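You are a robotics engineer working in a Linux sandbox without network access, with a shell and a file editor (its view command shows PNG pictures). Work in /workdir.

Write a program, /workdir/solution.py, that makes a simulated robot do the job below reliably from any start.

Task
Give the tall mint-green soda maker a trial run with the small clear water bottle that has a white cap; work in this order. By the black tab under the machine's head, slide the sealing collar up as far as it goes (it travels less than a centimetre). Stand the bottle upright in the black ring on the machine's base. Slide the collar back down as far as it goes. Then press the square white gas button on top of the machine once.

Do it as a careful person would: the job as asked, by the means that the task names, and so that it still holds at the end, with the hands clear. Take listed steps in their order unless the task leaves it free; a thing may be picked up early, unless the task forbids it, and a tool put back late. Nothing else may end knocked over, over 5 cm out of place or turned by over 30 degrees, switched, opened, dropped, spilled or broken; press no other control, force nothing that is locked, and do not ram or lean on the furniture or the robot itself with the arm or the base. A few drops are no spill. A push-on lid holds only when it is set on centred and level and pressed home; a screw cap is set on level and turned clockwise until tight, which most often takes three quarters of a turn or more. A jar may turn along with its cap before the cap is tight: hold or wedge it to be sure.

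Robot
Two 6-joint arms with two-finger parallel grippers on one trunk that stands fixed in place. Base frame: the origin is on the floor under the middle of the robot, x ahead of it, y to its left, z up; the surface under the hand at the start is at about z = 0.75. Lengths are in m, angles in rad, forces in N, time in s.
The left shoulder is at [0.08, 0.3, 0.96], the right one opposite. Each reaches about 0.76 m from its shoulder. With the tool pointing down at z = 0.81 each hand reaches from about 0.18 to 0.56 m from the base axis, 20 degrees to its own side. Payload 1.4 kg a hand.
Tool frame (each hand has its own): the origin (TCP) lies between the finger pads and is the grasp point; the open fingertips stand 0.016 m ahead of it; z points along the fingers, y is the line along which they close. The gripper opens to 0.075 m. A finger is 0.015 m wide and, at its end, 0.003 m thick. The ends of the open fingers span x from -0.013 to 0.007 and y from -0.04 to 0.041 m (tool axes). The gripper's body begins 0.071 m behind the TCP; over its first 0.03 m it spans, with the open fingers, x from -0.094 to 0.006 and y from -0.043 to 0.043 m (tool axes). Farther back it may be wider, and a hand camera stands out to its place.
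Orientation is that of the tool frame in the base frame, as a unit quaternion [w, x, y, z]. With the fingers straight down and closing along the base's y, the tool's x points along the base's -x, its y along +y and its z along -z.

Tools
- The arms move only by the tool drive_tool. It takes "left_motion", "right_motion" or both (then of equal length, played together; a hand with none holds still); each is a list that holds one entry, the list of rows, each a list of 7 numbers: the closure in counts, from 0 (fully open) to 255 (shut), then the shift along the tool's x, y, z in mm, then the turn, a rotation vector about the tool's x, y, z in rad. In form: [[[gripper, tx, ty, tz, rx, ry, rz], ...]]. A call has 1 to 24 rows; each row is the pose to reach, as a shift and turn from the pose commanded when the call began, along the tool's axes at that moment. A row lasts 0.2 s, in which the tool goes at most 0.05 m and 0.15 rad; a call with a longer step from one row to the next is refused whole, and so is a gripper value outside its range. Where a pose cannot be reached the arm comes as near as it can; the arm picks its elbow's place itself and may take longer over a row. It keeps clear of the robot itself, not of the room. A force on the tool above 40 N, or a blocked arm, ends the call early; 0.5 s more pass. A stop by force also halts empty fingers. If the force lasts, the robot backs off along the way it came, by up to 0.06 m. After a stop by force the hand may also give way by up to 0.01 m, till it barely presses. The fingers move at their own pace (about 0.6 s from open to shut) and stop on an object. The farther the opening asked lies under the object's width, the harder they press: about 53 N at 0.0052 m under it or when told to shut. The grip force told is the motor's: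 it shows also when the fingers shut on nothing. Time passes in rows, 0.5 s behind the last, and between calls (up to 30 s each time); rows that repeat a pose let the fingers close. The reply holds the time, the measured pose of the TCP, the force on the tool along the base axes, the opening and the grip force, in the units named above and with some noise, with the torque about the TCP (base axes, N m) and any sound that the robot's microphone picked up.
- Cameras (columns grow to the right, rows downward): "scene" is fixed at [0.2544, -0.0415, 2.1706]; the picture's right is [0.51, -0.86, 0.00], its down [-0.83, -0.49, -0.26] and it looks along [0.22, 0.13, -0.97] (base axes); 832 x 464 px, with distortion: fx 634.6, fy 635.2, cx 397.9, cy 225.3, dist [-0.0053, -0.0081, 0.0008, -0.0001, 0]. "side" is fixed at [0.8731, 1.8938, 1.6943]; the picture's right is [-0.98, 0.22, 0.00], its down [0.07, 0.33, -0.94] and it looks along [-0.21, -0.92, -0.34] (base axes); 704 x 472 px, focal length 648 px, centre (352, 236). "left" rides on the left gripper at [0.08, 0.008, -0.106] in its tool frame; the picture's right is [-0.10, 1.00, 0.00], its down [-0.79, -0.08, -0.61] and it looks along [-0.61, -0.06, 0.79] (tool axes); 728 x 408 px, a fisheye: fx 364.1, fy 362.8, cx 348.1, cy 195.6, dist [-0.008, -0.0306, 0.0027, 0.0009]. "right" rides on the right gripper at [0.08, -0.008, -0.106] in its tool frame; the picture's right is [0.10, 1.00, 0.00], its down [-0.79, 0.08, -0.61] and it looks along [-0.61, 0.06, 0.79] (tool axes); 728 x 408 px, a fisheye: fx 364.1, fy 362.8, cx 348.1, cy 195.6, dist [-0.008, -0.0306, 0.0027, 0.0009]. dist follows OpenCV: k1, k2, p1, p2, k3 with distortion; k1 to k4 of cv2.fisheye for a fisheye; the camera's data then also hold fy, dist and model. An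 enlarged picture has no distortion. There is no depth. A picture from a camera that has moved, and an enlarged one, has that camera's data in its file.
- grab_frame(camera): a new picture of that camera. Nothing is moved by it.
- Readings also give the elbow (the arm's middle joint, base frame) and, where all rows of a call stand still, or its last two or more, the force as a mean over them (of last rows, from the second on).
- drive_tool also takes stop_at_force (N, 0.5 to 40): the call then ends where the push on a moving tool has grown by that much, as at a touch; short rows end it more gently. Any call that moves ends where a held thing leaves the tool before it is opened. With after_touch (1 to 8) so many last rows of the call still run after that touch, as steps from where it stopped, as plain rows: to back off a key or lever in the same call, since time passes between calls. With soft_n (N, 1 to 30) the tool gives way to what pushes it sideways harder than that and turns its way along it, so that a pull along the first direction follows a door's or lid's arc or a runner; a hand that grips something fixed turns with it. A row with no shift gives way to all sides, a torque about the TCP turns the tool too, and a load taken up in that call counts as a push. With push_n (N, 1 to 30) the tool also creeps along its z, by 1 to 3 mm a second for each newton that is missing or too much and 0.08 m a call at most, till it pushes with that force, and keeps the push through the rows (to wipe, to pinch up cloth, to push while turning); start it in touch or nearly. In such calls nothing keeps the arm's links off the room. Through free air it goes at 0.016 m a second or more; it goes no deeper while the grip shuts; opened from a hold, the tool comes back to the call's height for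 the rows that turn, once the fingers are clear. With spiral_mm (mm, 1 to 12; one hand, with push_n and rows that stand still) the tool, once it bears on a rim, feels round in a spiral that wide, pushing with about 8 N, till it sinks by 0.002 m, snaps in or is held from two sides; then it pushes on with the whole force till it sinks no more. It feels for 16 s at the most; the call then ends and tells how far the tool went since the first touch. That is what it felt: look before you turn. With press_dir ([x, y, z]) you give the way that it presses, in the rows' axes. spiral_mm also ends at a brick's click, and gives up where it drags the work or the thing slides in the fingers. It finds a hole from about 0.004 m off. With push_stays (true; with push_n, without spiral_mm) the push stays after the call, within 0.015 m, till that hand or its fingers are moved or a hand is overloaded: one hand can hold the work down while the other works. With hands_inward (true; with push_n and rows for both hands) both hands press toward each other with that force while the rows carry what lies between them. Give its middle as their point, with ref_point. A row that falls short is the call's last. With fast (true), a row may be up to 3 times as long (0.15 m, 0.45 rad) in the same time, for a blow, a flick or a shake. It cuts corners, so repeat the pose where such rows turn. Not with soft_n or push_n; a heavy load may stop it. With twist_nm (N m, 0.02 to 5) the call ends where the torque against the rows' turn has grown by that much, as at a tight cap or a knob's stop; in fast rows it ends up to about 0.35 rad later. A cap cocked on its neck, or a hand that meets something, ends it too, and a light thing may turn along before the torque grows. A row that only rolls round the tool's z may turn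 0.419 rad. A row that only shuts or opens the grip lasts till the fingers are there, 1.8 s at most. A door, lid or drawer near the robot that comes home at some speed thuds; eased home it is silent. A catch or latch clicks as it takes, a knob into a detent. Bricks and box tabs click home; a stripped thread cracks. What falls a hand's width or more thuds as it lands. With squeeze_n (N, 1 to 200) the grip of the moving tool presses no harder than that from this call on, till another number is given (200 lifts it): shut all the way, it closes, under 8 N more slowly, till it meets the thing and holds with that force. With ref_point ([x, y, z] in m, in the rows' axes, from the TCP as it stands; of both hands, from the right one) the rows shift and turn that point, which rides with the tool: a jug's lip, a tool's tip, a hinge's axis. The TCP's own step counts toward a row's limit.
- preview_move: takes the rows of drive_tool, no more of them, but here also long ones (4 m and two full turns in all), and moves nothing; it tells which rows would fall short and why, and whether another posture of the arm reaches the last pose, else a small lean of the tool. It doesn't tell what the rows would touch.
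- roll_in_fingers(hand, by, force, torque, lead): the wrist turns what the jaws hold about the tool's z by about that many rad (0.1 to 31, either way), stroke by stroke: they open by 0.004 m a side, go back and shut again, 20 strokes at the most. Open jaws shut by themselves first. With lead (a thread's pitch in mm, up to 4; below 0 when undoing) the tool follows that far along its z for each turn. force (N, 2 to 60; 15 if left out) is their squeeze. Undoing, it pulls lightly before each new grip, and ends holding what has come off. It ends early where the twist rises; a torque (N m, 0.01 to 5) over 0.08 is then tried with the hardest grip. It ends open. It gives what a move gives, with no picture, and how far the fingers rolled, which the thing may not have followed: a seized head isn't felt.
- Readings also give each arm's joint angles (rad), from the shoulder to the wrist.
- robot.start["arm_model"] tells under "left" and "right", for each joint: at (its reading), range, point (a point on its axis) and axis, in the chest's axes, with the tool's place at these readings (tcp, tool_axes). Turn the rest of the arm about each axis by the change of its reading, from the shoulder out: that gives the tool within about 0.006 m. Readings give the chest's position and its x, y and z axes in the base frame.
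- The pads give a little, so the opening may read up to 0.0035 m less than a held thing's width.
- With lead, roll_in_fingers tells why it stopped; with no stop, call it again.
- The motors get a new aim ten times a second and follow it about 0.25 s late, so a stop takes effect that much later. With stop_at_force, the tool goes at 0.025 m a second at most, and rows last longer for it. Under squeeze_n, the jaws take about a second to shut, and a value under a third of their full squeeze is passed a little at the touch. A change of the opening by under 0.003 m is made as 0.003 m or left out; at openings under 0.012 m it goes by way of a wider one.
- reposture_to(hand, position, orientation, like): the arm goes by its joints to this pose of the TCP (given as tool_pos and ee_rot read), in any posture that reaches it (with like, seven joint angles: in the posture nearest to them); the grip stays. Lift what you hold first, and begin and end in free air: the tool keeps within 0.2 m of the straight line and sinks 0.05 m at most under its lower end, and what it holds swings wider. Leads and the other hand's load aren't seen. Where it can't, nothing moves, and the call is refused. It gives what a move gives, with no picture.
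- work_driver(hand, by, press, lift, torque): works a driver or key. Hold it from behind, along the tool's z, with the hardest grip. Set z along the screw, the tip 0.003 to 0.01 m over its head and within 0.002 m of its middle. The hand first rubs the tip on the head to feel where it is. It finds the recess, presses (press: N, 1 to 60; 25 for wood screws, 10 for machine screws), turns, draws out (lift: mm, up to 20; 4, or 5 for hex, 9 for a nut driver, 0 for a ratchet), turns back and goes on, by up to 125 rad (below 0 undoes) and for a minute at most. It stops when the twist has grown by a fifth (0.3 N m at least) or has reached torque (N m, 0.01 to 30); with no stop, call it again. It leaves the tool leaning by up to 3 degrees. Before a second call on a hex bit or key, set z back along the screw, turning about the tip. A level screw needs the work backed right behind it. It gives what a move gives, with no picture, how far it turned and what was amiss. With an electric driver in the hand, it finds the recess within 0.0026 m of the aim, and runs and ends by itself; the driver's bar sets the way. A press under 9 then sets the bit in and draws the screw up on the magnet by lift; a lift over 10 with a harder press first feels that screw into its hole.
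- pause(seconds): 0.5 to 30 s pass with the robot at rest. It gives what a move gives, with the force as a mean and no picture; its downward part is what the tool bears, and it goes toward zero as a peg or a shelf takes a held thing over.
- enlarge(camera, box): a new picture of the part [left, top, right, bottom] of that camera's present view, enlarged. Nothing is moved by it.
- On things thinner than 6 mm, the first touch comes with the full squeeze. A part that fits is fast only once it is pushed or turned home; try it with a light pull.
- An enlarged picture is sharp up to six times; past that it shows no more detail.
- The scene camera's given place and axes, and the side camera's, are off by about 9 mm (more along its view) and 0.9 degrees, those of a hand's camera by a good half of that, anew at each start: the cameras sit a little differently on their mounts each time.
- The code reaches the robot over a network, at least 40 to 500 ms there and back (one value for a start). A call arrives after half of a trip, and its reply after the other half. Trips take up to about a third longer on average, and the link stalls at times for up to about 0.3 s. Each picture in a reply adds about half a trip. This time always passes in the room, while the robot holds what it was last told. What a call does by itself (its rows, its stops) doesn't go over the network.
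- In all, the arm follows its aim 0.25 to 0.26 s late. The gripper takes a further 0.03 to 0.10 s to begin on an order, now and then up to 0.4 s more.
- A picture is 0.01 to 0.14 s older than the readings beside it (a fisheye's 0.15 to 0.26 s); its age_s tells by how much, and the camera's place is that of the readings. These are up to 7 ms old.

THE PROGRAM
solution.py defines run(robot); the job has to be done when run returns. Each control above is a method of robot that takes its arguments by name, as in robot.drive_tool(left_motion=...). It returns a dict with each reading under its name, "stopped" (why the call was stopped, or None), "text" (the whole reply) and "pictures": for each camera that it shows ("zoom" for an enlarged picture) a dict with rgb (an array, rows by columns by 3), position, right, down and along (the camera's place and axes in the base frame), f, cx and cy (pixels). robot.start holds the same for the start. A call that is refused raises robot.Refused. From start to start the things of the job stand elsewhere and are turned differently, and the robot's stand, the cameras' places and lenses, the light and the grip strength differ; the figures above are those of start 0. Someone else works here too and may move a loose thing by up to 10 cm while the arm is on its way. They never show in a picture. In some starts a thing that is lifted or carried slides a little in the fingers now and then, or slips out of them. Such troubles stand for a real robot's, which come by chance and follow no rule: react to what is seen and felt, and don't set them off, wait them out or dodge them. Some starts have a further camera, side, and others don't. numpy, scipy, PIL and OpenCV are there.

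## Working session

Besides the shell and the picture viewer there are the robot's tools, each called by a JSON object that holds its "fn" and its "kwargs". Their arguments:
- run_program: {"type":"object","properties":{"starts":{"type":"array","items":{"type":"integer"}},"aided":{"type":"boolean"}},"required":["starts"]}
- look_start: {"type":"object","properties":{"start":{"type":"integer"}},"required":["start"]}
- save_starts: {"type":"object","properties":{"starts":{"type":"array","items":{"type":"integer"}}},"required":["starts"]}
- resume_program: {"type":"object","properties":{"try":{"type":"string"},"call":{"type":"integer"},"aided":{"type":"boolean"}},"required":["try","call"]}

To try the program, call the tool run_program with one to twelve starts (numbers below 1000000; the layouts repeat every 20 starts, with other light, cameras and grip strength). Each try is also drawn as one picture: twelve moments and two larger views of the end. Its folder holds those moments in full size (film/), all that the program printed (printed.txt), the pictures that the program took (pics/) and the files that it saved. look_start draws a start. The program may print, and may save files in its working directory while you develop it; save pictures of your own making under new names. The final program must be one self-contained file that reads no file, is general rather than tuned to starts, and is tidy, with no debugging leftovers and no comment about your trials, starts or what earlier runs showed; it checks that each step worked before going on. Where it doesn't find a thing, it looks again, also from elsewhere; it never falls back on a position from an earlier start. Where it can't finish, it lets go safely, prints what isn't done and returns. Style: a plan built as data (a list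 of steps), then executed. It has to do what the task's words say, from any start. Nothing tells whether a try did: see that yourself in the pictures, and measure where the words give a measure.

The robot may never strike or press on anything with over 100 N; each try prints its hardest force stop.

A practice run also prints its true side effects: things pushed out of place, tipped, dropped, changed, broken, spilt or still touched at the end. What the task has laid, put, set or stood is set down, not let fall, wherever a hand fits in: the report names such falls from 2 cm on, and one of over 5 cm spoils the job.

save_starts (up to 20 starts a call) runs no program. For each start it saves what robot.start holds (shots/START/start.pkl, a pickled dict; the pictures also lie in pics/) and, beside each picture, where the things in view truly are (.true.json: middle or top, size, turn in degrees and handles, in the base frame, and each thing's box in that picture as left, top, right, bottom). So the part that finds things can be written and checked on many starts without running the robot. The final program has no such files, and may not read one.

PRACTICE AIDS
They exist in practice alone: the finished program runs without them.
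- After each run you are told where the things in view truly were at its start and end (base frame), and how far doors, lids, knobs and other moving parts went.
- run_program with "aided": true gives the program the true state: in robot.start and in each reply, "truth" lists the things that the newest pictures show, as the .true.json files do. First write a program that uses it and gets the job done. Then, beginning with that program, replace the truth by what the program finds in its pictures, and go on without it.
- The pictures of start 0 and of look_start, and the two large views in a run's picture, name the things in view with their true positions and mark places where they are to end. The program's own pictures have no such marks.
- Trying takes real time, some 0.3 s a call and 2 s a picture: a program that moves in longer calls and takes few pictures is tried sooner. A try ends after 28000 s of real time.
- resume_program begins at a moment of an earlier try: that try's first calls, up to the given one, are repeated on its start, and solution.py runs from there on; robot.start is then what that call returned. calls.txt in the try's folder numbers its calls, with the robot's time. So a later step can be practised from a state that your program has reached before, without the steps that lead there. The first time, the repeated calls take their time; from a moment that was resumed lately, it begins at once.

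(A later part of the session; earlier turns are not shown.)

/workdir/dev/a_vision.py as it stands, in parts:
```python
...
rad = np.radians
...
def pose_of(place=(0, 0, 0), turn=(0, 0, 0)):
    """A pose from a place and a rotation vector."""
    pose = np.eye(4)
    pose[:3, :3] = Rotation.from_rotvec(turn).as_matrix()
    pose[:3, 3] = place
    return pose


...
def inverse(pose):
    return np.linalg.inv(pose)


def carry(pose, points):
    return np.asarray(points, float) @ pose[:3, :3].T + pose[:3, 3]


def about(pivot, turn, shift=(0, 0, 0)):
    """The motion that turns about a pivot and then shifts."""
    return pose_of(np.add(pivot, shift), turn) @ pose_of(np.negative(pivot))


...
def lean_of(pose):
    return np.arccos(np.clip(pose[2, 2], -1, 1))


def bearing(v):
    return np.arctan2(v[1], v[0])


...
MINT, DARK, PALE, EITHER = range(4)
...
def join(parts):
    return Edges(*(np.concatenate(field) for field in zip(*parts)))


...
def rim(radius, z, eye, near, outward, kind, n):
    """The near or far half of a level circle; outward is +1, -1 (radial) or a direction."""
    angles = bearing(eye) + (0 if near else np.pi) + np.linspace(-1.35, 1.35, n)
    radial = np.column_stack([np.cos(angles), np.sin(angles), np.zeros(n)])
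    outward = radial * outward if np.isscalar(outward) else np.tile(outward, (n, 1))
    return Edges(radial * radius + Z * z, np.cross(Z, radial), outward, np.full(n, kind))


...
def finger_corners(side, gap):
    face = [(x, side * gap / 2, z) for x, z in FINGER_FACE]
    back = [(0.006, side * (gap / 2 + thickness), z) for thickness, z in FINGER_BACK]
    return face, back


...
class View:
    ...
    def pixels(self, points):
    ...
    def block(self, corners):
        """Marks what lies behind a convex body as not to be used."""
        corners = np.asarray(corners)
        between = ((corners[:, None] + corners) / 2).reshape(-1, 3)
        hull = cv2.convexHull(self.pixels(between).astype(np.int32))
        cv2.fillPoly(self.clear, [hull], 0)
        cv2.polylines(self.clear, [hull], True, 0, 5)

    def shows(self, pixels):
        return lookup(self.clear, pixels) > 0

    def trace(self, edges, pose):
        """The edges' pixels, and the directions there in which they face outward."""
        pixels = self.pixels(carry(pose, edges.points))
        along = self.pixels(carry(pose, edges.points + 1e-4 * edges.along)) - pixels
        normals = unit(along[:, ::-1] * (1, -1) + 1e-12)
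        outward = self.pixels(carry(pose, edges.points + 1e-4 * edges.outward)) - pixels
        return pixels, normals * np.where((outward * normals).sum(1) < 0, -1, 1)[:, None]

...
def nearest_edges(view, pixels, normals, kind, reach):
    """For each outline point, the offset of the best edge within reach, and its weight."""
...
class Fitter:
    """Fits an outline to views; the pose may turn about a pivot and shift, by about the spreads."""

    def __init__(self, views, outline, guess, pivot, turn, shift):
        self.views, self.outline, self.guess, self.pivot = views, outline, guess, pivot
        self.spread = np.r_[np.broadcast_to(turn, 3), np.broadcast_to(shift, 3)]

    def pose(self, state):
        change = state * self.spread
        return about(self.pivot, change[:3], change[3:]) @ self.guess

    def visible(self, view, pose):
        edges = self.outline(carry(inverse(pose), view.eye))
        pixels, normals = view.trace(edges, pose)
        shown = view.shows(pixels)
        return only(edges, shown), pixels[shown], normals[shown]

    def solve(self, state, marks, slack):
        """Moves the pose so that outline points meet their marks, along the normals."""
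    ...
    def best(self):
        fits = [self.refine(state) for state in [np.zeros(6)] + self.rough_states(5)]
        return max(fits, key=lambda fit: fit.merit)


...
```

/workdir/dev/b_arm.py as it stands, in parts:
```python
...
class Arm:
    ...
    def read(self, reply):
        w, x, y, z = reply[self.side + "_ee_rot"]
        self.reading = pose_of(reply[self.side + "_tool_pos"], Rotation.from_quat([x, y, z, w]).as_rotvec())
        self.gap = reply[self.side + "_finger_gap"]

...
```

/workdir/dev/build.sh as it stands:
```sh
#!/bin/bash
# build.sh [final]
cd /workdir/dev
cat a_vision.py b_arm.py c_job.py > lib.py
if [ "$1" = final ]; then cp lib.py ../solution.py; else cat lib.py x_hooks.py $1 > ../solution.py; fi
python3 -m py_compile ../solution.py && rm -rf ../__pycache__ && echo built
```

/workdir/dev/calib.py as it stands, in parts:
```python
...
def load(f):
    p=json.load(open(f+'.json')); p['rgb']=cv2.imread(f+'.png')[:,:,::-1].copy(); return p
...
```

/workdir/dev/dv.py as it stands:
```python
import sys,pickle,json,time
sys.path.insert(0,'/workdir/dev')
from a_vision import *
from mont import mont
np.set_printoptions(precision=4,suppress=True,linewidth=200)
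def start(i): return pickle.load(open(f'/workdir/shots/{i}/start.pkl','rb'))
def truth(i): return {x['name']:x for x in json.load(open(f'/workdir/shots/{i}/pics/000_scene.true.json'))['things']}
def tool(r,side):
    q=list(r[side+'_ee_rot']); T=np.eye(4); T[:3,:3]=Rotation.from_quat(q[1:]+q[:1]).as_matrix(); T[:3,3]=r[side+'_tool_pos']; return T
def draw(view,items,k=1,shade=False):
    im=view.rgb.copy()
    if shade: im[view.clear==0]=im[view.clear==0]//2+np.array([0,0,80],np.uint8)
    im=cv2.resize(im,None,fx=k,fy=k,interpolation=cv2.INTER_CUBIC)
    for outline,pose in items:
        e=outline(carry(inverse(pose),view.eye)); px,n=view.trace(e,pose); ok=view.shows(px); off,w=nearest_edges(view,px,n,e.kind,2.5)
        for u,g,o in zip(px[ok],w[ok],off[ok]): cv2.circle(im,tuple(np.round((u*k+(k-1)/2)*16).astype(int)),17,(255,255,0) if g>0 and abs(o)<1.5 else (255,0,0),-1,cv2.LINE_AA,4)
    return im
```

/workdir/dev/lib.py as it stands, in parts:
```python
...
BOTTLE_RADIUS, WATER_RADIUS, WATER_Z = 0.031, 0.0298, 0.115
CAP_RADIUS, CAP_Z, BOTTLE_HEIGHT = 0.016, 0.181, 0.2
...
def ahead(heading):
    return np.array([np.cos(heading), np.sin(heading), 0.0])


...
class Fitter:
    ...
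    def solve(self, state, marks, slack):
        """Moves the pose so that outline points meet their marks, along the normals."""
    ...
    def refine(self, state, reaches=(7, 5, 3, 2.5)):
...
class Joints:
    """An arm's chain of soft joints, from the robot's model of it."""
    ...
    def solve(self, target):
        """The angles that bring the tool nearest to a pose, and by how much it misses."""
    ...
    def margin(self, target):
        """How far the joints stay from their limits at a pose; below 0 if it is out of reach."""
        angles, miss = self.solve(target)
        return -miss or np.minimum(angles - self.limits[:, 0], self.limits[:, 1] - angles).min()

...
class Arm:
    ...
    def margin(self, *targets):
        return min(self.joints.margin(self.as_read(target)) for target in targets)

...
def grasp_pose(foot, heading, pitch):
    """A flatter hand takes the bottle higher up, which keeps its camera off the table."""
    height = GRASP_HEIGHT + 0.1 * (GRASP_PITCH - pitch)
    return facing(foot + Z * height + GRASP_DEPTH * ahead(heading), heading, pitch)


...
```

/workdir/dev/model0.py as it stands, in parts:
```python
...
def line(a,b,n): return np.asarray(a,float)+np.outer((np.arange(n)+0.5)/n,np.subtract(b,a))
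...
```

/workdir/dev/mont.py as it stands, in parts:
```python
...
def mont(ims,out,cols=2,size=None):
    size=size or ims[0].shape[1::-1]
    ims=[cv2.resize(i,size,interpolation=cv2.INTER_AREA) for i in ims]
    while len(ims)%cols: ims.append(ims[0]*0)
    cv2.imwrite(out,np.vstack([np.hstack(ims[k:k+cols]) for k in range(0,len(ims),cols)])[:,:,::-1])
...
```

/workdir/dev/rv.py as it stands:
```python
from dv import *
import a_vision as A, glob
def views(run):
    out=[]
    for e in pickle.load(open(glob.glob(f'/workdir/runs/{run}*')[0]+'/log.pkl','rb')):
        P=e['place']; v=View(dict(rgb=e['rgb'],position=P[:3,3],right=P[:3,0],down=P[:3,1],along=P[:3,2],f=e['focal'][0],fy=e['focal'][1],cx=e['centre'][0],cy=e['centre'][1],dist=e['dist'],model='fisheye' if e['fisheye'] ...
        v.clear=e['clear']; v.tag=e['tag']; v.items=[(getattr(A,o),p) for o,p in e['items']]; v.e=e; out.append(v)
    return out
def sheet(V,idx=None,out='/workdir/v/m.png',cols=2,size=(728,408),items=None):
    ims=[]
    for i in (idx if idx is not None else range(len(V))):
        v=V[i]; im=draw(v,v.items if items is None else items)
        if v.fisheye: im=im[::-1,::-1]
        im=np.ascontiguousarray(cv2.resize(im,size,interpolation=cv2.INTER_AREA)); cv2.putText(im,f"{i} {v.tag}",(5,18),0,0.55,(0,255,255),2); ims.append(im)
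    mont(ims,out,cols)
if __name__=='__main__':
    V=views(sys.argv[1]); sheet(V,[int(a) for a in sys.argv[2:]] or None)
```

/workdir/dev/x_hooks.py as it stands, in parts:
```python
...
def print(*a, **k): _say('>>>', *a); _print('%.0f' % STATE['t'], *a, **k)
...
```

```bash
cd /workdir/dev && cp c_job.py c_job_v1.py && cp b_arm.py b_arm_v1.py && cp a_vision.py a_vision_v1.py && python3 - <<'E'
import re
s=open('a_vision.py').read()
s=s.replace('''    """Fits an outline to views; the pose may turn about a pivot and shift, by about the spreads."""

    def __init__(self, views, outline, guess, pivot, turn, shift):
        self.views, self.outline, self.guess, self.pivot = views, outline, guess, pivot
        self.spread = np.r_[np.broadcast_to(turn, 3), np.broadcast_to(shift, 3)]

    def pose(self, state):
        change = state * self.spread
        return about(self.pivot, change[:3], change[3:]) @ self.guess
''','''    """Fits an outline to views.

    The guessed pose may turn about a pivot and shift, by about the given spreads. These are one
    number, or one each for the direction of the heading, the one to its left and the upright.
    """

    def __init__(self, views, outline, guess, pivot, turn, shift, heading=0.0):
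        self.views, self.outline, self.guess, self.pivot = views, outline, guess, pivot
        self.spread = np.r_[np.broadcast_to(turn, 3), np.broadcast_to(shift, 3)]
        self.axes = pose_of(turn=Z * heading)[:3, :3].T

    def pose(self, state):
        return about(self.pivot, *(state * self.spread).reshape(2, 3) @ self.axes) @ self.guess
''')
open('a_vision.py','w').write(s)
E
cat > obs_t.py <<'E'
from rv import *
import lib as L
def hide(view,pose,gap):
    for side in (1,-1):
        face,back=finger_corners(side,gap)
        root=[(x,side*(gap/2+y),-0.07) for x in (0.006,-0.09) for y in (0,0.025)]
        view.block(carry(pose,face+back+root))
    view.block(carry(pose,[(x,y,-0.066) for x in (0.004,-0.094) for y in (-0.05,0.05)]))
for run in sys.argv[1:]:
    V=views(run)
    for i,v in enumerate(V):
        F=[f for f in v.e['fits'] if f['outline']=='bottle_outline']
        if not F or not v.tag.startswith('l'): continue
        T=v.e['truth']; M=v.e['machine']; c=np.array(T['soda maker stand']['top']); b=T['spring water bottle']
        true=(np.array(b['centre'])-c-Z*.1)*1000; g=F[0]['guess']; g=pose_of(carry(g,Z*.1)-Z*.1)
        rel=lambda f:'%s %.1f %.2f'%(((carry(inverse(M),carry(f.pose,Z*.1)-Z*.1))*1000-true).round(1),np.degrees(lean_of(f.pose)),f.share)
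        out=[]
        f=Fitter([v],bottle_outline,g,carry(g,Z*.095),(rad(3),rad(3),1e-4),.008).best(); out.append(rel(f))
        f=Fitter([v],bottle_outline,g,carry(g,Z*.095),(rad(.2),rad(3),1e-4),.008,rad(47)).best(); out.append(rel(f))
        if i!=max(k for k,w in enumerate(V) if 'watch' in w.tag): hide(v,L.grasp_pose(g[:3,3],rad(47),rad(15)),.058)
        f=Fitter([v],bottle_outline,g,carry(g,Z*.095),(rad(3),rad(3),1e-4),.008).best(); out.append(rel(f))
        f=Fitter([v],bottle_outline,g,carry(g,Z*.095),(rad(.2),rad(3),1e-4),.008,rad(47)).best(); out.append(rel(f))
        print(run,i,true.round(),b['tilt'],' | '.join(out))
E
./build.sh && python3 obs_t.py 012_start0 013_start2 013_start3 013_start5 | sed 's/  */ /g; s/\[ /[/g; s/ \]/]/g'
```

```text
built
012_start0 12 [-76. -93. 14.] 0 [-0.3 -6.7 -1.9] 1.0 0.79 | [-0.1 -7.3 -1.8] 0.3 0.84 | [-0.3 -6.7 -1.9] 1.0 0.79 | [-0.1 -7.3 -1.8] 0.3 0.84
012_start0 13 [-97. -95. 19.] 1 [-0.3 -9.4 -3.6] 0.9 0.78 | [0. -9.3 -3.3] 0.1 0.77 | [-0.4 -9.4 -3.6] 0.9 0.77 | [0. -9.3 -3.3] 0.1 0.77
012_start0 14 [4. 8. 16.] 3 [1.6 -2. -1.1] 2.1 0.54 | [-3.3 -3.7 -0.5] 1.7 0.52 | [0.2 1.9 1.3] 2.4 0.61 | [-0.4 3. 1.6] 2.5 0.62
012_start0 15 [-3. 1. 20.] 1 [0.1 -3. -2.5] 1.3 0.63 | [1. -3.7 -2.4] 0.7 0.62 | [1.5 -4.9 -3.6] 0.7 0.76 | [1.6 -5.1 -3.5] 0.7 0.76
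012_start0 16 [-1. 3. -0.] 0 [0.2 -2.5 -1.2] 0.5 0.68 | [0.2 -2.4 -1.2] 0.5 0.67 | [0.7 -3.3 -1.] 0.8 0.74 | [0.3 -2.6 -1.] 0.3 0.74
012_start0 17 [-2. 2. -0.] 0 [0.9 -1.9 -1.4] 0.1 0.73 | [0.9 -2. -1.4] 0.0 0.73 | [0.9 -1.9 -1.4] 0.1 0.73 | [0.9 -2. -1.4] 0.0 0.73
013_start2 11 [-72. -77. 11.] 0 [0.5 -5.8 -1.2] 0.7 0.54 | [0.4 -6.8 -1.1] 0.6 0.50 | [-1.3 -8.8 -1.8] 1.9 0.54 | [-1.1 -9.6 -1.3] 2.4 0.56
013_start2 12 [-94. -91. 17.] 1 [1.4 -4.7 -0.2] 0.7 0.55 | [1.6 -4.7 -0.1] 0.8 0.55 | [2.3 -4.8 0.1] 1.7 0.54 | [2.1 -4.4 -0.1] 2.0 0.54
013_start2 13 [-4. 2. 18.] 1 [1.5 -0.1 -0.3] 0.4 0.59 | [1.3 0.2 -0.4] 0.2 0.59 | [1.8 -0.2 -0.4] 0.5 0.70 | [1.6 0.1 -0.5] 0.4 0.69
013_start2 14 [-3. 3. 16.] 1 [1.6 -0.3 -0.8] 0.6 0.64 | [1.4 0.1 -0.8] 0.1 0.64 | [1.8 -0.3 -0.9] 0.6 0.72 | [1.6 -0. -1.1] 0.3 0.72
013_start2 15 [-2. 3. 16.] 0 [1.9 -0.6 0.] 0.3 0.63 | [1.9 -0.6 0.] 0.3 0.63 | [2.3 -0.9 0.] 0.5 0.71 | [2.2 -0.7 -0.1] 0.4 0.71
013_start2 16 [-2. -2. -0.] 1 [2.4 -0.7 -0.9] 0.5 0.60 | [2.4 -0.7 -0.9] 0.5 0.60 | [2.7 -0.3 -1.] 1.0 0.70 | [2.8 -0.4 -1.] 1.0 0.70
013_start2 17 [-3. -2. -0.] 0 [2.5 -0. -0.8] 0.5 0.64 | [2.5 -0.1 -0.9] 0.5 0.64 | [2.5 -0. -0.8] 0.5 0.64 | [2.5 -0.1 -0.9] 0.5 0.64
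013_start3 11 [-86. -98. 14.] 0 [-0.1 -4.6 -0.5] 0.6 0.69 | [0. -4.9 -0.5] 0.4 0.67 | [0.2 -3.1 0.3] 0.7 0.81 | [0.2 -3.5 0.3] 0.1 0.81
013_start3 12 [-91. -95. 17.] 1 [-0.1 -3.8 -0.5] 0.4 0.66 | [-0.1 -4.2 -0.5] 0.3 0.66 | [0.5 -4.7 -0.9] 0.6 0.81 | [0.6 -4.9 -0.9] 0.3 0.81
013_start3 13 [4. 6. 16.] 1 [0.3 2.3 -1.5] 3.0 0.55 | [-2. 6.1 -16.2] 0.7 0.50 | [2.7 -0.4 -1.8] 0.8 0.63 | [3.5 -1.2 -1.9] 0.4 0.62
013_start3 14 [-3. 0. 18.] 4 [0.1 1.4 -2.5] 2.9 0.54 | [1.5 -1.7 -2.6] 0.4 0.50 | [-2.3 5.1 3.2] 0.7 0.66 | [-2.6 5.5 3.2] 0.2 0.66
013_start3 15 [1. -2. 18.] 6 [1.1 -0.4 -2.8] 0.5 0.58 | [0.9 -0.1 -2.7] 0.2 0.58 | [0.2 0.6 -2.2] 0.4 0.65 | [0.3 0.4 -2.2] 0.4 0.65
013_start3 16 [-1. -3. 2.] 6 [-1.9 5. -1.8] 2.0 0.57 | [-1.1 3. -2.2] 1.0 0.56 | [-1.8 2.9 -1.3] 0.4 0.64 | [-1.9 3.2 -1.3] 0.4 0.64
013_start3 17 [-7. 4. -0.] 0 [-0.1 -0. -0.4] 0.4 0.59 | [-0.5 0.2 -0.4] 0.0 0.59 | [-0.1 -0. -0.4] 0.4 0.59 | [-0.5 0.2 -0.4] 0.0 0.59
013_start5 11 [-93. -100. 10.] 1 [0.2 -3.8 -0.] 2.3 0.60 | [0.2 -5.2 0.] 0.8 0.57 | [0.1 -3.1 1.] 1.1 0.68 | [0.2 -3.2 1.1] 1.0 0.68
013_start5 12 [-94. -95. 14.] 1 [0.2 -4.5 -0.8] 0.5 0.59 | [0.2 -4.5 -0.8] 0.4 0.58 | [-0.2 -4.6 -1.1] 0.7 0.68 | [-0. -4.9 -0.9] 0.1 0.65
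013_start5 13 [0. 4. 16.] 2 [1.8 0.3 -1.6] 0.7 0.50 | [1.9 0. -1.7] 0.7 0.50 | [2.5 2.2 -0.8] 0.8 0.63 | [2.6 2. -0.8] 0.6 0.63
013_start5 14 [-4. 0. 17.] 3 [0.5 -1.6 -1.5] 2.0 0.60 | [0.3 -0.7 -1.7] 0.8 0.56 | [-0.6 -0.3 -1.6] 1.2 0.65 | [-0.4 -0.6 -1.6] 1.3 0.65
013_start5 15 [1. 0. 18.] 1 [-0. -2.1 -0.8] 1.2 0.52 | [0.1 -2.5 -0.9] 1.3 0.52 | [3.7 2.9 -0.3] 0.4 0.52 | [3.8 2.8 -0.4] 0.4 0.51
013_start5 16 [-1. -1. 1.] 2 [1.1 -2. -1.3] 2.4 0.55 | [0.4 -0.6 -1.3] 2.4 0.53 | [0.2 -0.9 -1.1] 2.1 0.64 | [-0.1 -0.5 -1.] 2.2 0.64
013_start5 17 [-5. -2. -0.] 0 [0.8 -1. -0.7] 0.3 0.61 | [1. -1.3 -0.8] 0.2 0.61 | [0.8 -1. -0.7] 0.3 0.61 | [1. -1.3 -0.8] 0.2 0.61
```

```bash
cd /workdir/dev && cat > btn_t.py <<'E'
from lib import *
import pickle
np.set_printoptions(precision=2,suppress=True,linewidth=200)
S=pickle.load(open('/workdir/shots/0/start.pkl','rb'))
J=Joints(S,'left'); print(J.home,J.limits.T,J.points,J.axes,sep='\n')
# straight elbow
best=None
for q in np.arange(J.limits[2,0],J.limits[2,1],.01):
    p=carry(about(J.points[2],J.axes[2]*(q-J.home[2])),J.points[3]); d=np.linalg.norm(np.cross(p-J.points[1],J.axes[1]))
    if best is None or d>best[0]: best=(d,q)
print('straight',best)
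for M in ((.65,.13),(.65,.03),(.55,.03),(.55,.13)):
  m=pose_of([*M,.764])
  for name,f in (('side',sideways),('flat',facing)):
    print(M,name)
    for h in (-52,-40,-28,-16):
        row=[]
        for p in (10,14,18,22,26,30):
            top=np.array([0.01,0,.33])-0.016*ahead(rad(h))
            t=m@f(top+Z*.035,rad(h),rad(p)); t=pose_of((0.012,0,0))@t; a,miss=J.solve(t)
            row.append('%5.2f/%.2f'%(J.margin(t),a[2]))
        print('  ',h,*row)
E
python3 btn_t.py
```

```text
[-0.    0.47  1.63  1.05  1.56 -0.  ]
[[-2.58 -1.54  0.03 -1.54  0.03 -2.06]
 [ 3.02  2.06  3.05  1.54  3.11  2.06]]
[[0.06 0.3  0.92]
 [0.08 0.3  0.96]
 [0.2  0.3  1.2 ]
 [0.44 0.3  1.13]
 [0.48 0.3  1.05]
 [0.44 0.3  1.02]]
[[ 0.    0.   -1.  ]
 [-0.    1.    0.  ]
 [-0.    1.    0.  ]
 [-0.    1.    0.  ]
 [ 1.    0.   -0.  ]
 [ 0.    0.01  1.  ]]
straight (np.float64(0.5162259573876756), np.float64(0.24491000000000004))
(0.65, 0.13) side
   -52  0.65/0.81  0.57/0.61 -0.03/0.26 -0.02/0.63 -0.03/0.63 -0.04/0.63
   -40  0.62/1.15  0.67/1.05  0.72/0.92  0.70/0.74  0.37/0.41 -0.02/0.17
   -28  0.56/1.35  0.59/1.27  0.61/1.17  0.64/1.04  0.66/0.89  0.64/0.67
   -16  0.51/1.47  0.51/1.39  0.52/1.30  0.53/1.19  0.53/1.06  0.54/0.90
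(0.65, 0.13) flat
   -52  0.71/0.88  0.63/0.66 -0.00/0.38 -0.02/0.67 -0.03/0.63 -0.05/0.63
   -40  0.97/1.11  0.94/0.97  0.75/0.79  0.45/0.48 -0.02/0.53 -0.03/0.63
   -28  1.20/1.23  1.07/1.11  0.92/0.96  0.72/0.76  0.34/0.37 -0.02/0.03
   -16  1.24/1.27  1.12/1.15  0.97/1.01  0.79/0.83  0.50/0.54 -0.10/0.40
(0.65, 0.03) side
   -52  0.64/0.71  0.43/0.47 -0.01/0.71 -0.02/0.62 -0.04/0.63 -0.05/0.63
   -40  0.58/1.05  0.61/0.94  0.64/0.78  0.51/0.54 -0.08/0.31 -0.02/0.73
   -28  0.52/1.22  0.53/1.13  0.55/1.01  0.56/0.86  0.57/0.65 -0.02/0.26
   -16  0.47/1.30  0.47/1.21  0.46/1.11  0.45/0.97  0.45/0.80  0.44/0.53
(0.65, 0.03) flat
   -52  0.67/0.71  0.26/0.30 -0.02/0.03 -0.03/0.64 -0.04/0.63 -0.06/0.63
   -40  0.90/0.93  0.72/0.75  0.39/0.42 -0.01/0.70 -0.03/0.63 -0.04/0.63
   -28  0.98/1.02  0.82/0.86  0.59/0.63 -0.03/0.33 -0.02/0.63 -0.04/0.63
   -16  0.97/1.00  0.81/0.84  0.57/0.60 -0.02/0.31 -0.02/0.64 -0.04/0.63
(0.55, 0.03) side
   -52  0.63/1.51  0.68/1.43  0.73/1.34  0.78/1.23  0.82/1.10  0.85/0.95
   -40  0.56/1.67  0.59/1.59  0.62/1.51  0.64/1.41  0.67/1.31  0.69/1.18
   -28  0.51/1.76  0.52/1.69  0.52/1.61  0.53/1.52  0.54/1.42  0.54/1.31
   -16  0.46/1.80  0.44/1.73  0.43/1.65  0.42/1.56  0.41/1.46  0.40/1.35
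(0.55, 0.03) flat
   -52  0.96/1.47  0.97/1.36  0.99/1.24  1.02/1.11  0.90/0.94  0.70/0.73
   -40  1.24/1.56  1.25/1.46  1.26/1.35  1.16/1.22  1.00/1.08  0.84/0.90
   -28  1.46/1.59  1.45/1.49  1.33/1.38  1.19/1.26  1.04/1.12  0.87/0.95
   -16  1.25/1.56  1.26/1.46  1.27/1.35  1.16/1.22  1.01/1.08  0.84/0.90
(0.55, 0.13) side
   -52  0.65/1.56  0.67/1.47  0.70/1.37  0.73/1.26  0.77/1.14  0.75/0.99
   -40  0.62/1.74  0.67/1.67  0.71/1.58  0.76/1.49  0.80/1.39  0.83/1.27
   -28  0.55/1.87  0.58/1.80  0.60/1.72  0.63/1.63  0.65/1.54  0.67/1.44
   -16  0.50/1.94  0.50/1.87  0.51/1.80  0.51/1.72  0.51/1.62  0.52/1.52
(0.55, 0.13) flat
   -52  0.73/1.55  0.75/1.45  0.78/1.34  0.82/1.21  0.85/1.07  0.68/0.90
   -40  1.00/1.68  1.02/1.58  1.04/1.48  1.06/1.37  1.00/1.24  0.85/1.10
   -28  1.29/1.75  1.30/1.65  1.31/1.56  1.22/1.45  1.08/1.33  0.93/1.19
   -16  1.29/1.76  1.38/1.67  1.37/1.57  1.23/1.47  1.09/1.35  0.95/1.22
```

```bash
cd /workdir/dev && cat > obs2_t.py <<'E'
from rv import *
import lib as L, a_vision as A
from obs_t_h import hide
D=[]
for run in '012_start0 013_start2 013_start3 013_start5'.split():
    V=views(run)
    for i,v in enumerate(V):
        F=[f for f in v.e['fits'] if f['outline']=='bottle_outline']
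        if not F or not v.tag.startswith('l'): continue
        T=v.e['truth']; M=v.e['machine']; c=np.array(T['soda maker stand']['top']); b=T['spring water bottle']
        if b['tilt']>2: continue
        true=(np.array(b['centre'])-c-Z*.1); g=M@pose_of(true)
        if i!=max(k for k,w in enumerate(V) if 'watch' in w.tag): hide(v,L.grasp_pose(g[:3,3],rad(47),rad(15)),.058)
        D.append((v,g,np.linalg.norm(true)>.06))
def test(**kw):
    old={k:getattr(A,k) for k in kw}
    for k in kw: setattr(A,k,kw[k])
    E=[];S=[]
    for v,g,gate in D:
        f=Fitter([v],A.bottle_outline,g,carry(g,Z*.095),(rad(.2),rad(1.5),1e-4),.008,rad(47)).refine(np.zeros(6)); E.append((carry(f.pose,Z*.1)-carry(g,Z*.1))*1000); S.append(f.share)
    E=np.array(E); G=np.array([d[2] for d in D])
    print(kw,'gate',E[G].mean(0).round(1),E[G].std(0).round(1),'ring',E[~G].mean(0).round(1),E[~G].std(0).round(1),'share %.3f'%np.mean(S))
    for k in kw: setattr(A,k,old[k])
test(); test(BOTTLE_RADIUS=.0298); test(BOTTLE_RADIUS=.029); test(BOTTLE_RADIUS=.029,WATER_RADIUS=.029);test(WATER_Z=.113); test(WATER_Z=.117); test(CAP_RADIUS=.015); test(CAP_Z=.179); test(CAP_Z=.183)
E
sed -n 1,8p obs_t.py > obs_t_h.py; python3 obs2_t.py
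```

```text
{} gate [ 0.2 -3.   0.2] [0.6 3.4 2. ] ring [ 1.5 -0.5 -0.9] [1.3 1.7 0.7] share 0.673
{'BOTTLE_RADIUS': 0.0298} gate [ 0.2 -1.1  1.2] [0.6 2.9 1.7] ring [ 1.4 -0.1 -0.7] [0.9 2.  0.8] share 0.654
{'BOTTLE_RADIUS': 0.029} gate [0.2 0.4 1.9] [0.5 2.9 1.7] ring [ 1.4 -0.3 -0.8] [0.9 1.2 0.4] share 0.635
{'BOTTLE_RADIUS': 0.029, 'WATER_RADIUS': 0.029} gate [0.  2.3 2.3] [0.3 2.8 1.6] ring [ 0.8  0.4 -0.7] [0.7 1.1 0.4] share 0.632
{'WATER_Z': 0.113} gate [ 0.2 -2.9  0.3] [0.6 3.2 2. ] ring [0.9 0.6 0.1] [1.5 2.3 1.4] share 0.669
{'WATER_Z': 0.117} gate [ 0.2 -2.8  0.3] [0.6 3.3 2. ] ring [ 1.7 -1.  -1.6] [1.2 1.9 1.2] share 0.656
{'CAP_RADIUS': 0.015} gate [ 0.3 -2.9  0.2] [0.6 3.5 2. ] ring [ 1.5 -0.3 -0.8] [1.3 1.8 0.8] share 0.673
{'CAP_Z': 0.179} gate [ 0.2 -2.8  0.3] [0.6 3.4 2. ] ring [ 1.3 -0.2 -0.7] [1.2 1.4 0.4] share 0.670
{'CAP_Z': 0.183} gate [ 0.2 -2.9  0.3] [0.6 3.4 2. ] ring [ 1.4 -0.3 -0.8] [1.2 1.9 0.9] share 0.678
```

```bash
cd /workdir/dev && cat > close_t.py <<'E'
from rv import *
for run in '012_start0 012_start13 013_start2 013_start3 013_start5 013_start13'.split():
    V=views(run)
    for i,v in enumerate(V):
        if 'sight_bottle' not in v.tag: continue
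        T=v.e['truth']; M=v.e['machine']; c=np.array(T['soda maker stand']['top']); b=T['spring water bottle']
        true=(np.array(b['centre'])-c-Z*.1); g=M@pose_of(true); tool=v.e['tool']
        mf=[f['share'] for f in v.e['fits'] if 'machine' in f['outline']]
        out=[]
        for name,pl in (('pre',v.e['place0']),('post',v.e['place'])):
            v.place=pl
            for lean in (1.8,.5):
                f=Fitter([v],bottle_outline,g,v.eye,rad(lean),(.008,.008,.004)).best()
                out.append('%s %.1f %.2f'%(((carry(f.pose,Z*.095)-carry(g,Z*.095))*1000).round(),np.degrees(lean_of(f.pose)),f.share))
        print(run,i,'m%.2f'%max(mf),' | '.join(out))
E
python3 close_t.py | sed 's/  */ /g; s/\[ /[/g; s/ \]/]/g; s/\. / /g; s/\.\]/]/g'
```

```text
012_start0 9 m0.62 [2 -10 -9] 3.0 0.65 | [6 -10 -7] 0.3 0.49 | [-4 -2 -3] 0.6 0.64 | [-4 -2 -3] 0.2 0.64
012_start0 10 m0.52 [-0 -2 -3] 0.7 0.49 | [-1 -3 -3] 0.3 0.51 | [-2 -2 -2] 0.6 0.50 | [-3 -3 -3] 0.3 0.52
012_start0 11 m0.57 [-2 2 -1] 0.2 0.61 | [-2 2 -1] 0.0 0.62 | [-1 1 -1] 0.2 0.63 | [-1 0 -1] 0.1 0.62
012_start13 9 m0.37 [-5 4 6] 3.0 0.54 | [-6 5 6] 0.3 0.44 | [1 1 0] 0.6 0.62 | [2 2 0] 0.2 0.61
012_start13 10 m0.70 [3 1 -2] 0.9 0.56 | [2 1 -1] 0.2 0.54 | [12 1 -1] 1.0 0.58 | [12 -0 -1] 0.2 0.59
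012_start13 11 m0.73 [4 -5 -6] 1.8 0.78 | [6 -4 -4] 0.1 0.80 | [2 -5 -3] 1.5 0.71 | [3 -5 -2] 0.1 0.80
013_start2 9 m0.50 [4 -0 1] 0.2 0.73 | [3 -0 1] 0.1 0.72 | [-10 -16 7] 2.1 0.66 | [-16 -19 5] 0.5 0.68
013_start2 10 m0.51 [-11 -18 9] 2.2 0.63 | [-12 -18 8] 0.9 0.63 | [-4 -20 11] 2.4 0.61 | [-11 -21 7] 0.8 0.63
013_start3 9 m0.41 [-0 -3 -2] 0.9 0.64 | [1 -2 -1] 0.3 0.60 | [-0 1 -0] 0.2 0.66 | [-0 1 -0] 0.1 0.65
013_start3 10 m0.46 [11 2 10] 2.3 0.54 | [0 -4 -1] 0.2 0.51 | [3 -2 5] 1.5 0.54 | [-9 -8 -1] 0.1 0.53
013_start5 9 m0.64 [1 -8 -3] 0.4 0.63 | [1 -7 -3] 0.1 0.63 | [1 -2 -0] 0.5 0.63 | [1 -2 -0] 0.3 0.62
013_start5 10 m0.62 [0 1 -0] 0.5 0.67 | [0 1 -0] 0.3 0.66 | [1 -1 0] 0.0 0.66 | [1 -1 0] 0.0 0.67
013_start13 9 m0.72 [11 5 -8] 1.9 0.58 | [12 6 -8] 0.6 0.54 | [9 3 -8] 2.3 0.54 | [3 -1 1] 0.2 0.45
013_start13 10 m0.70 [-3 -6 -3] 0.5 0.53 | [-3 -6 -3] 0.3 0.54 | [-3 -7 -3] 0.5 0.54 | [-3 -7 -3] 0.3 0.53
```

```bash
cd /workdir/dev && cat > close_v.py <<'E'
from rv import *
ims=[]
for run,i in (('013_start13',9),('013_start13',10),('012_start13',10),('012_start13',11),('013_start2',10),('013_start5',10),('012_start0',10),('012_start0',11)):
    v=views(run)[i]
    T=v.e['truth']; M=v.e['machine']; c=np.array(T['soda maker stand']['top']); b=T['spring water bottle']
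    true=(np.array(b['centre'])-c-Z*.1); g=M@pose_of(true)
    f=Fitter([v],bottle_outline,g,v.eye,rad(1.8),(.008,.008,.004)).best()
    im=draw(v,[(bottle_outline,f.pose)],2)[::-1,::-1]
    ims.append(np.ascontiguousarray(im[150:816,540:960]))
mont(ims,'/workdir/v/m.png',4)
E
python3 close_v.py
```

```text
(no output)
```

View /workdir/v/m.png

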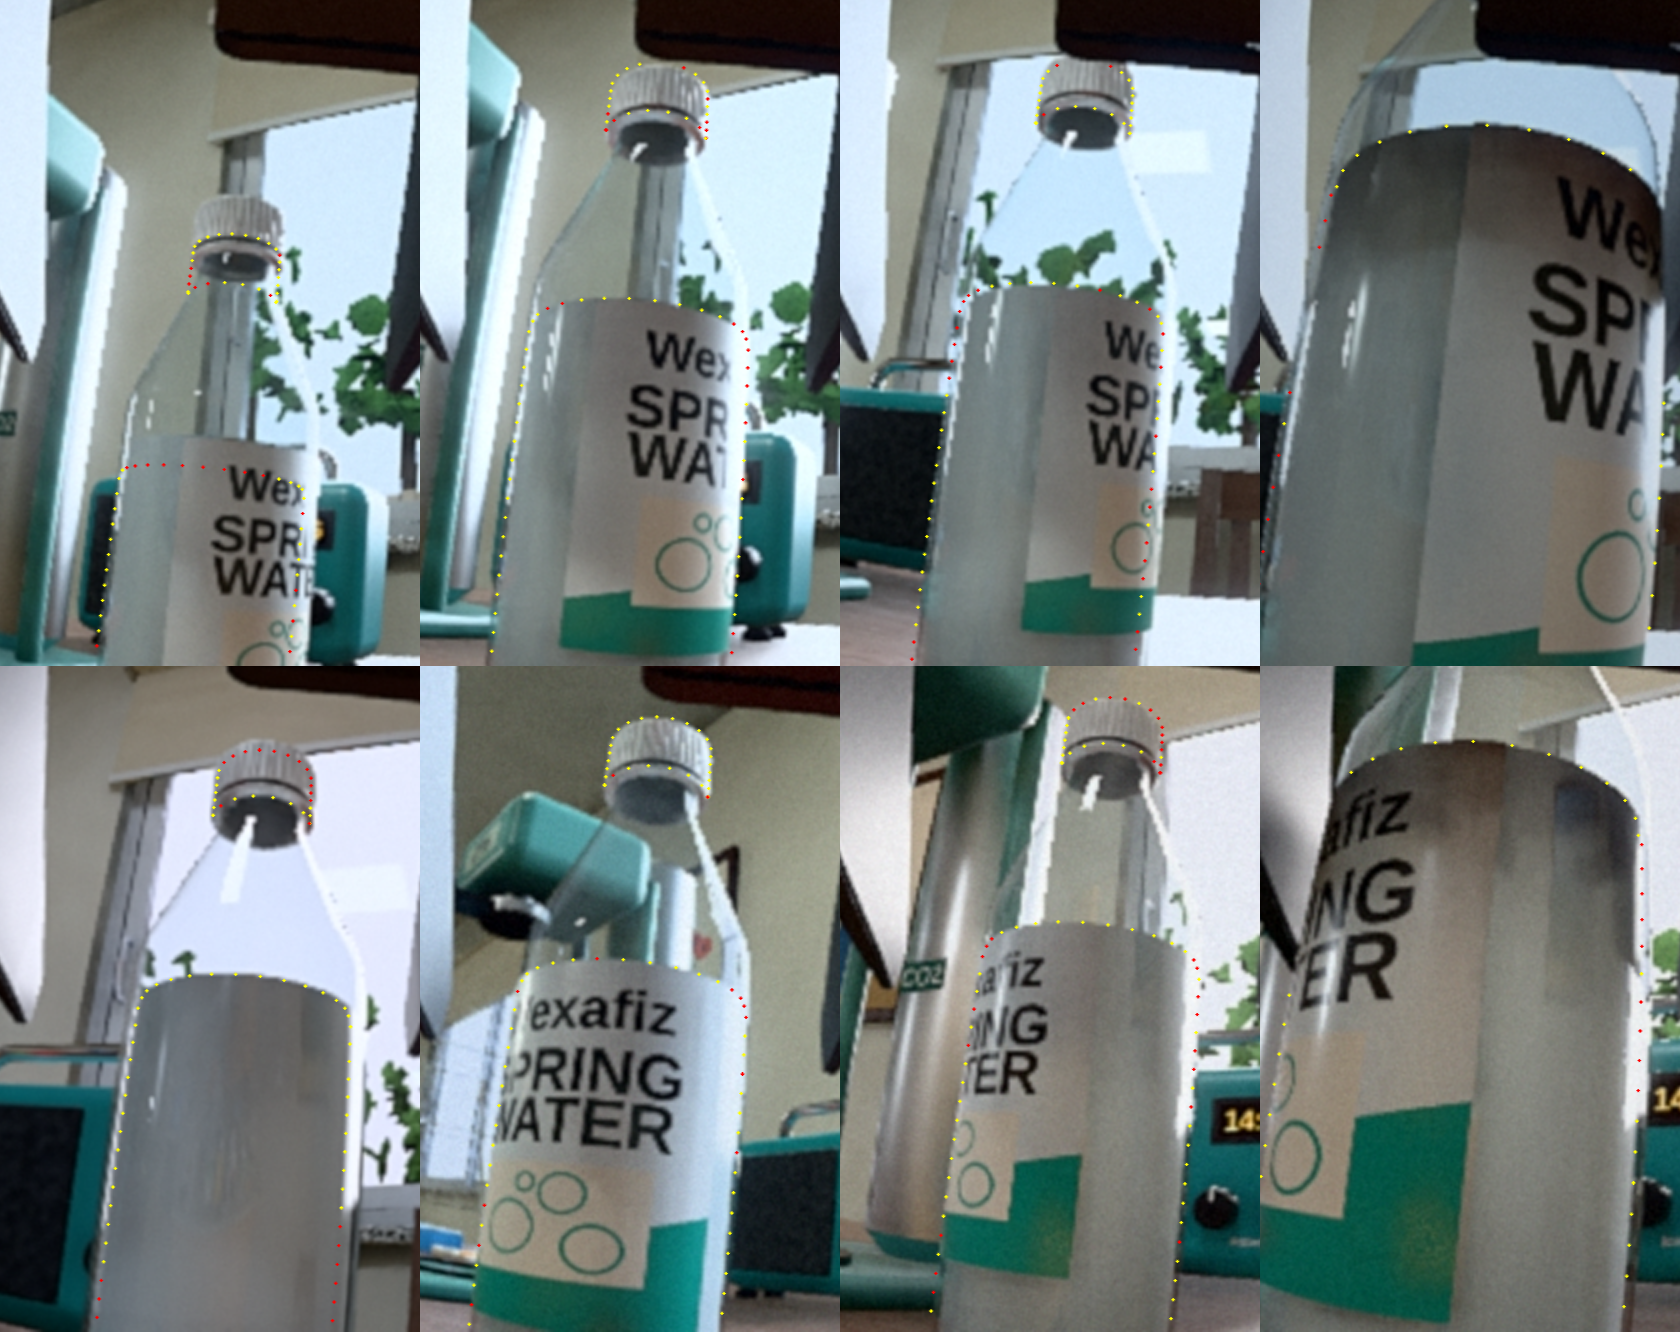

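```bash
cd /workdir/dev && cat > close_m.py <<'E'
from rv import *
D=[]
for run,i in (('013_start13',10),('012_start13',9),('013_start2',9),('013_start5',10),('013_start5',9),('012_start0',10),('012_start0',9),('013_start3',9)):
    v=views(run)[i]
    T=v.e['truth']; M=v.e['machine']; c=np.array(T['soda maker stand']['top']); b=T['spring water bottle']
    true=(np.array(b['centre'])-c-Z*.1); g=M@pose_of(true)
    if run=='013_start2': v.place=v.e['place0']
    f=Fitter([v],bottle_outline,g,v.eye,rad(1.8),(.008,.008,.004)).best(); D.append((v,f.pose))
# rectified views on the plane through the axis, facing the camera
ims=[]
for v,p in D:
    eye=carry(inverse(p),v.eye); side=np.cross(Z,ahead(bearing(eye)))
    u,z=np.meshgrid(np.arange(-.04,.04,.0004),np.arange(.215,.1,-.0004))
    px=v.pixels(carry(p,u[...,None]*side+z[...,None]*Z)); im=cv2.remap(v.rgb,px[...,0].astype('f'),px[...,1].astype('f'),cv2.INTER_CUBIC)
    im=cv2.resize(im,None,fx=2,fy=2)
    for zz in np.arange(.11,.215,.01): y=int((.215-zz)/.0002); cv2.line(im,(0,y),(25,y),(255,0,0)); cv2.putText(im,'%d'%round(zz*1000),(28,y+4),0,.4,(255,0,0))
    for uu in np.arange(-.03,.031,.01): x=int((uu+.04)/.0002); im[::6,x]=(255,255,0)
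    ims.append(im); print((eye*1000).round(), np.hypot(*eye[:2]).round(3))
mont(ims,'/workdir/v/m.png',4)
def resp(make):
    s=0
    for v,p in D:
        e=make(carry(inverse(p),v.eye)); px,n=v.trace(e,p); ok=v.shows(px); off,w=nearest_edges(v,px,n,e.kind,2.5)
        s+=np.mean(np.sqrt(w)*np.exp(-.5*(off/.8)**2)*ok)
    return s/len(D)
for r in (.012,.0135,.015,.016):
    print('far',r,[(z,round(resp(lambda eye:rim(r,z,eye,False,1,DARK,14)),2)) for z in (.174,.175,.176,.177,.178,.179,.18,.181)])
for r in (.0135,.016):
    print('near',r,[(z,round(resp(lambda eye:rim(r,z,eye,True,1,DARK,14)),2)) for z in (.174,.175,.176,.177,.178,.179,.18,.181)])
E
python3 close_m.py | sed 's/np.float64//g'
```

```text
[-165.  -99.   51.] 0.192
[-211.  -75.   70.] 0.224
[-216.  -67.   80.] 0.226
[ -95. -158.   54.] 0.184
[-115. -184.   91.] 0.217
[-163. -100.   44.] 0.192
[-196. -118.   80.] 0.229
[-202.  -82.   73.] 0.218
far 0.012 [(0.174, (0.06)), (0.175, (0.03)), (0.176, (0.03)), (0.177, (0.06)), (0.178, (0.16)), (0.179, (0.34)), (0.18, (0.29)), (0.181, (0.29))]
far 0.0135 [(0.174, (0.08)), (0.175, (0.05)), (0.176, (0.03)), (0.177, (0.02)), (0.178, (0.04)), (0.179, (0.15)), (0.18, (0.33)), (0.181, (0.27))]
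far 0.015 [(0.174, (0.05)), (0.175, (0.06)), (0.176, (0.05)), (0.177, (0.02)), (0.178, (0.02)), (0.179, (0.05)), (0.18, (0.19)), (0.181, (0.33))]
far 0.016 [(0.174, (0.06)), (0.175, (0.05)), (0.176, (0.05)), (0.177, (0.04)), (0.178, (0.03)), (0.179, (0.02)), (0.18, (0.07)), (0.181, (0.27))]
near 0.0135 [(0.174, (0.04)), (0.175, (0.07)), (0.176, (0.11)), (0.177, (0.08)), (0.178, (0.15)), (0.179, (0.31)), (0.18, (0.29)), (0.181, (0.2))]
near 0.016 [(0.174, (0.09)), (0.175, (0.08)), (0.176, (0.12)), (0.177, (0.23)), (0.178, (0.29)), (0.179, (0.38)), (0.18, (0.25)), (0.181, (0.15))]
```

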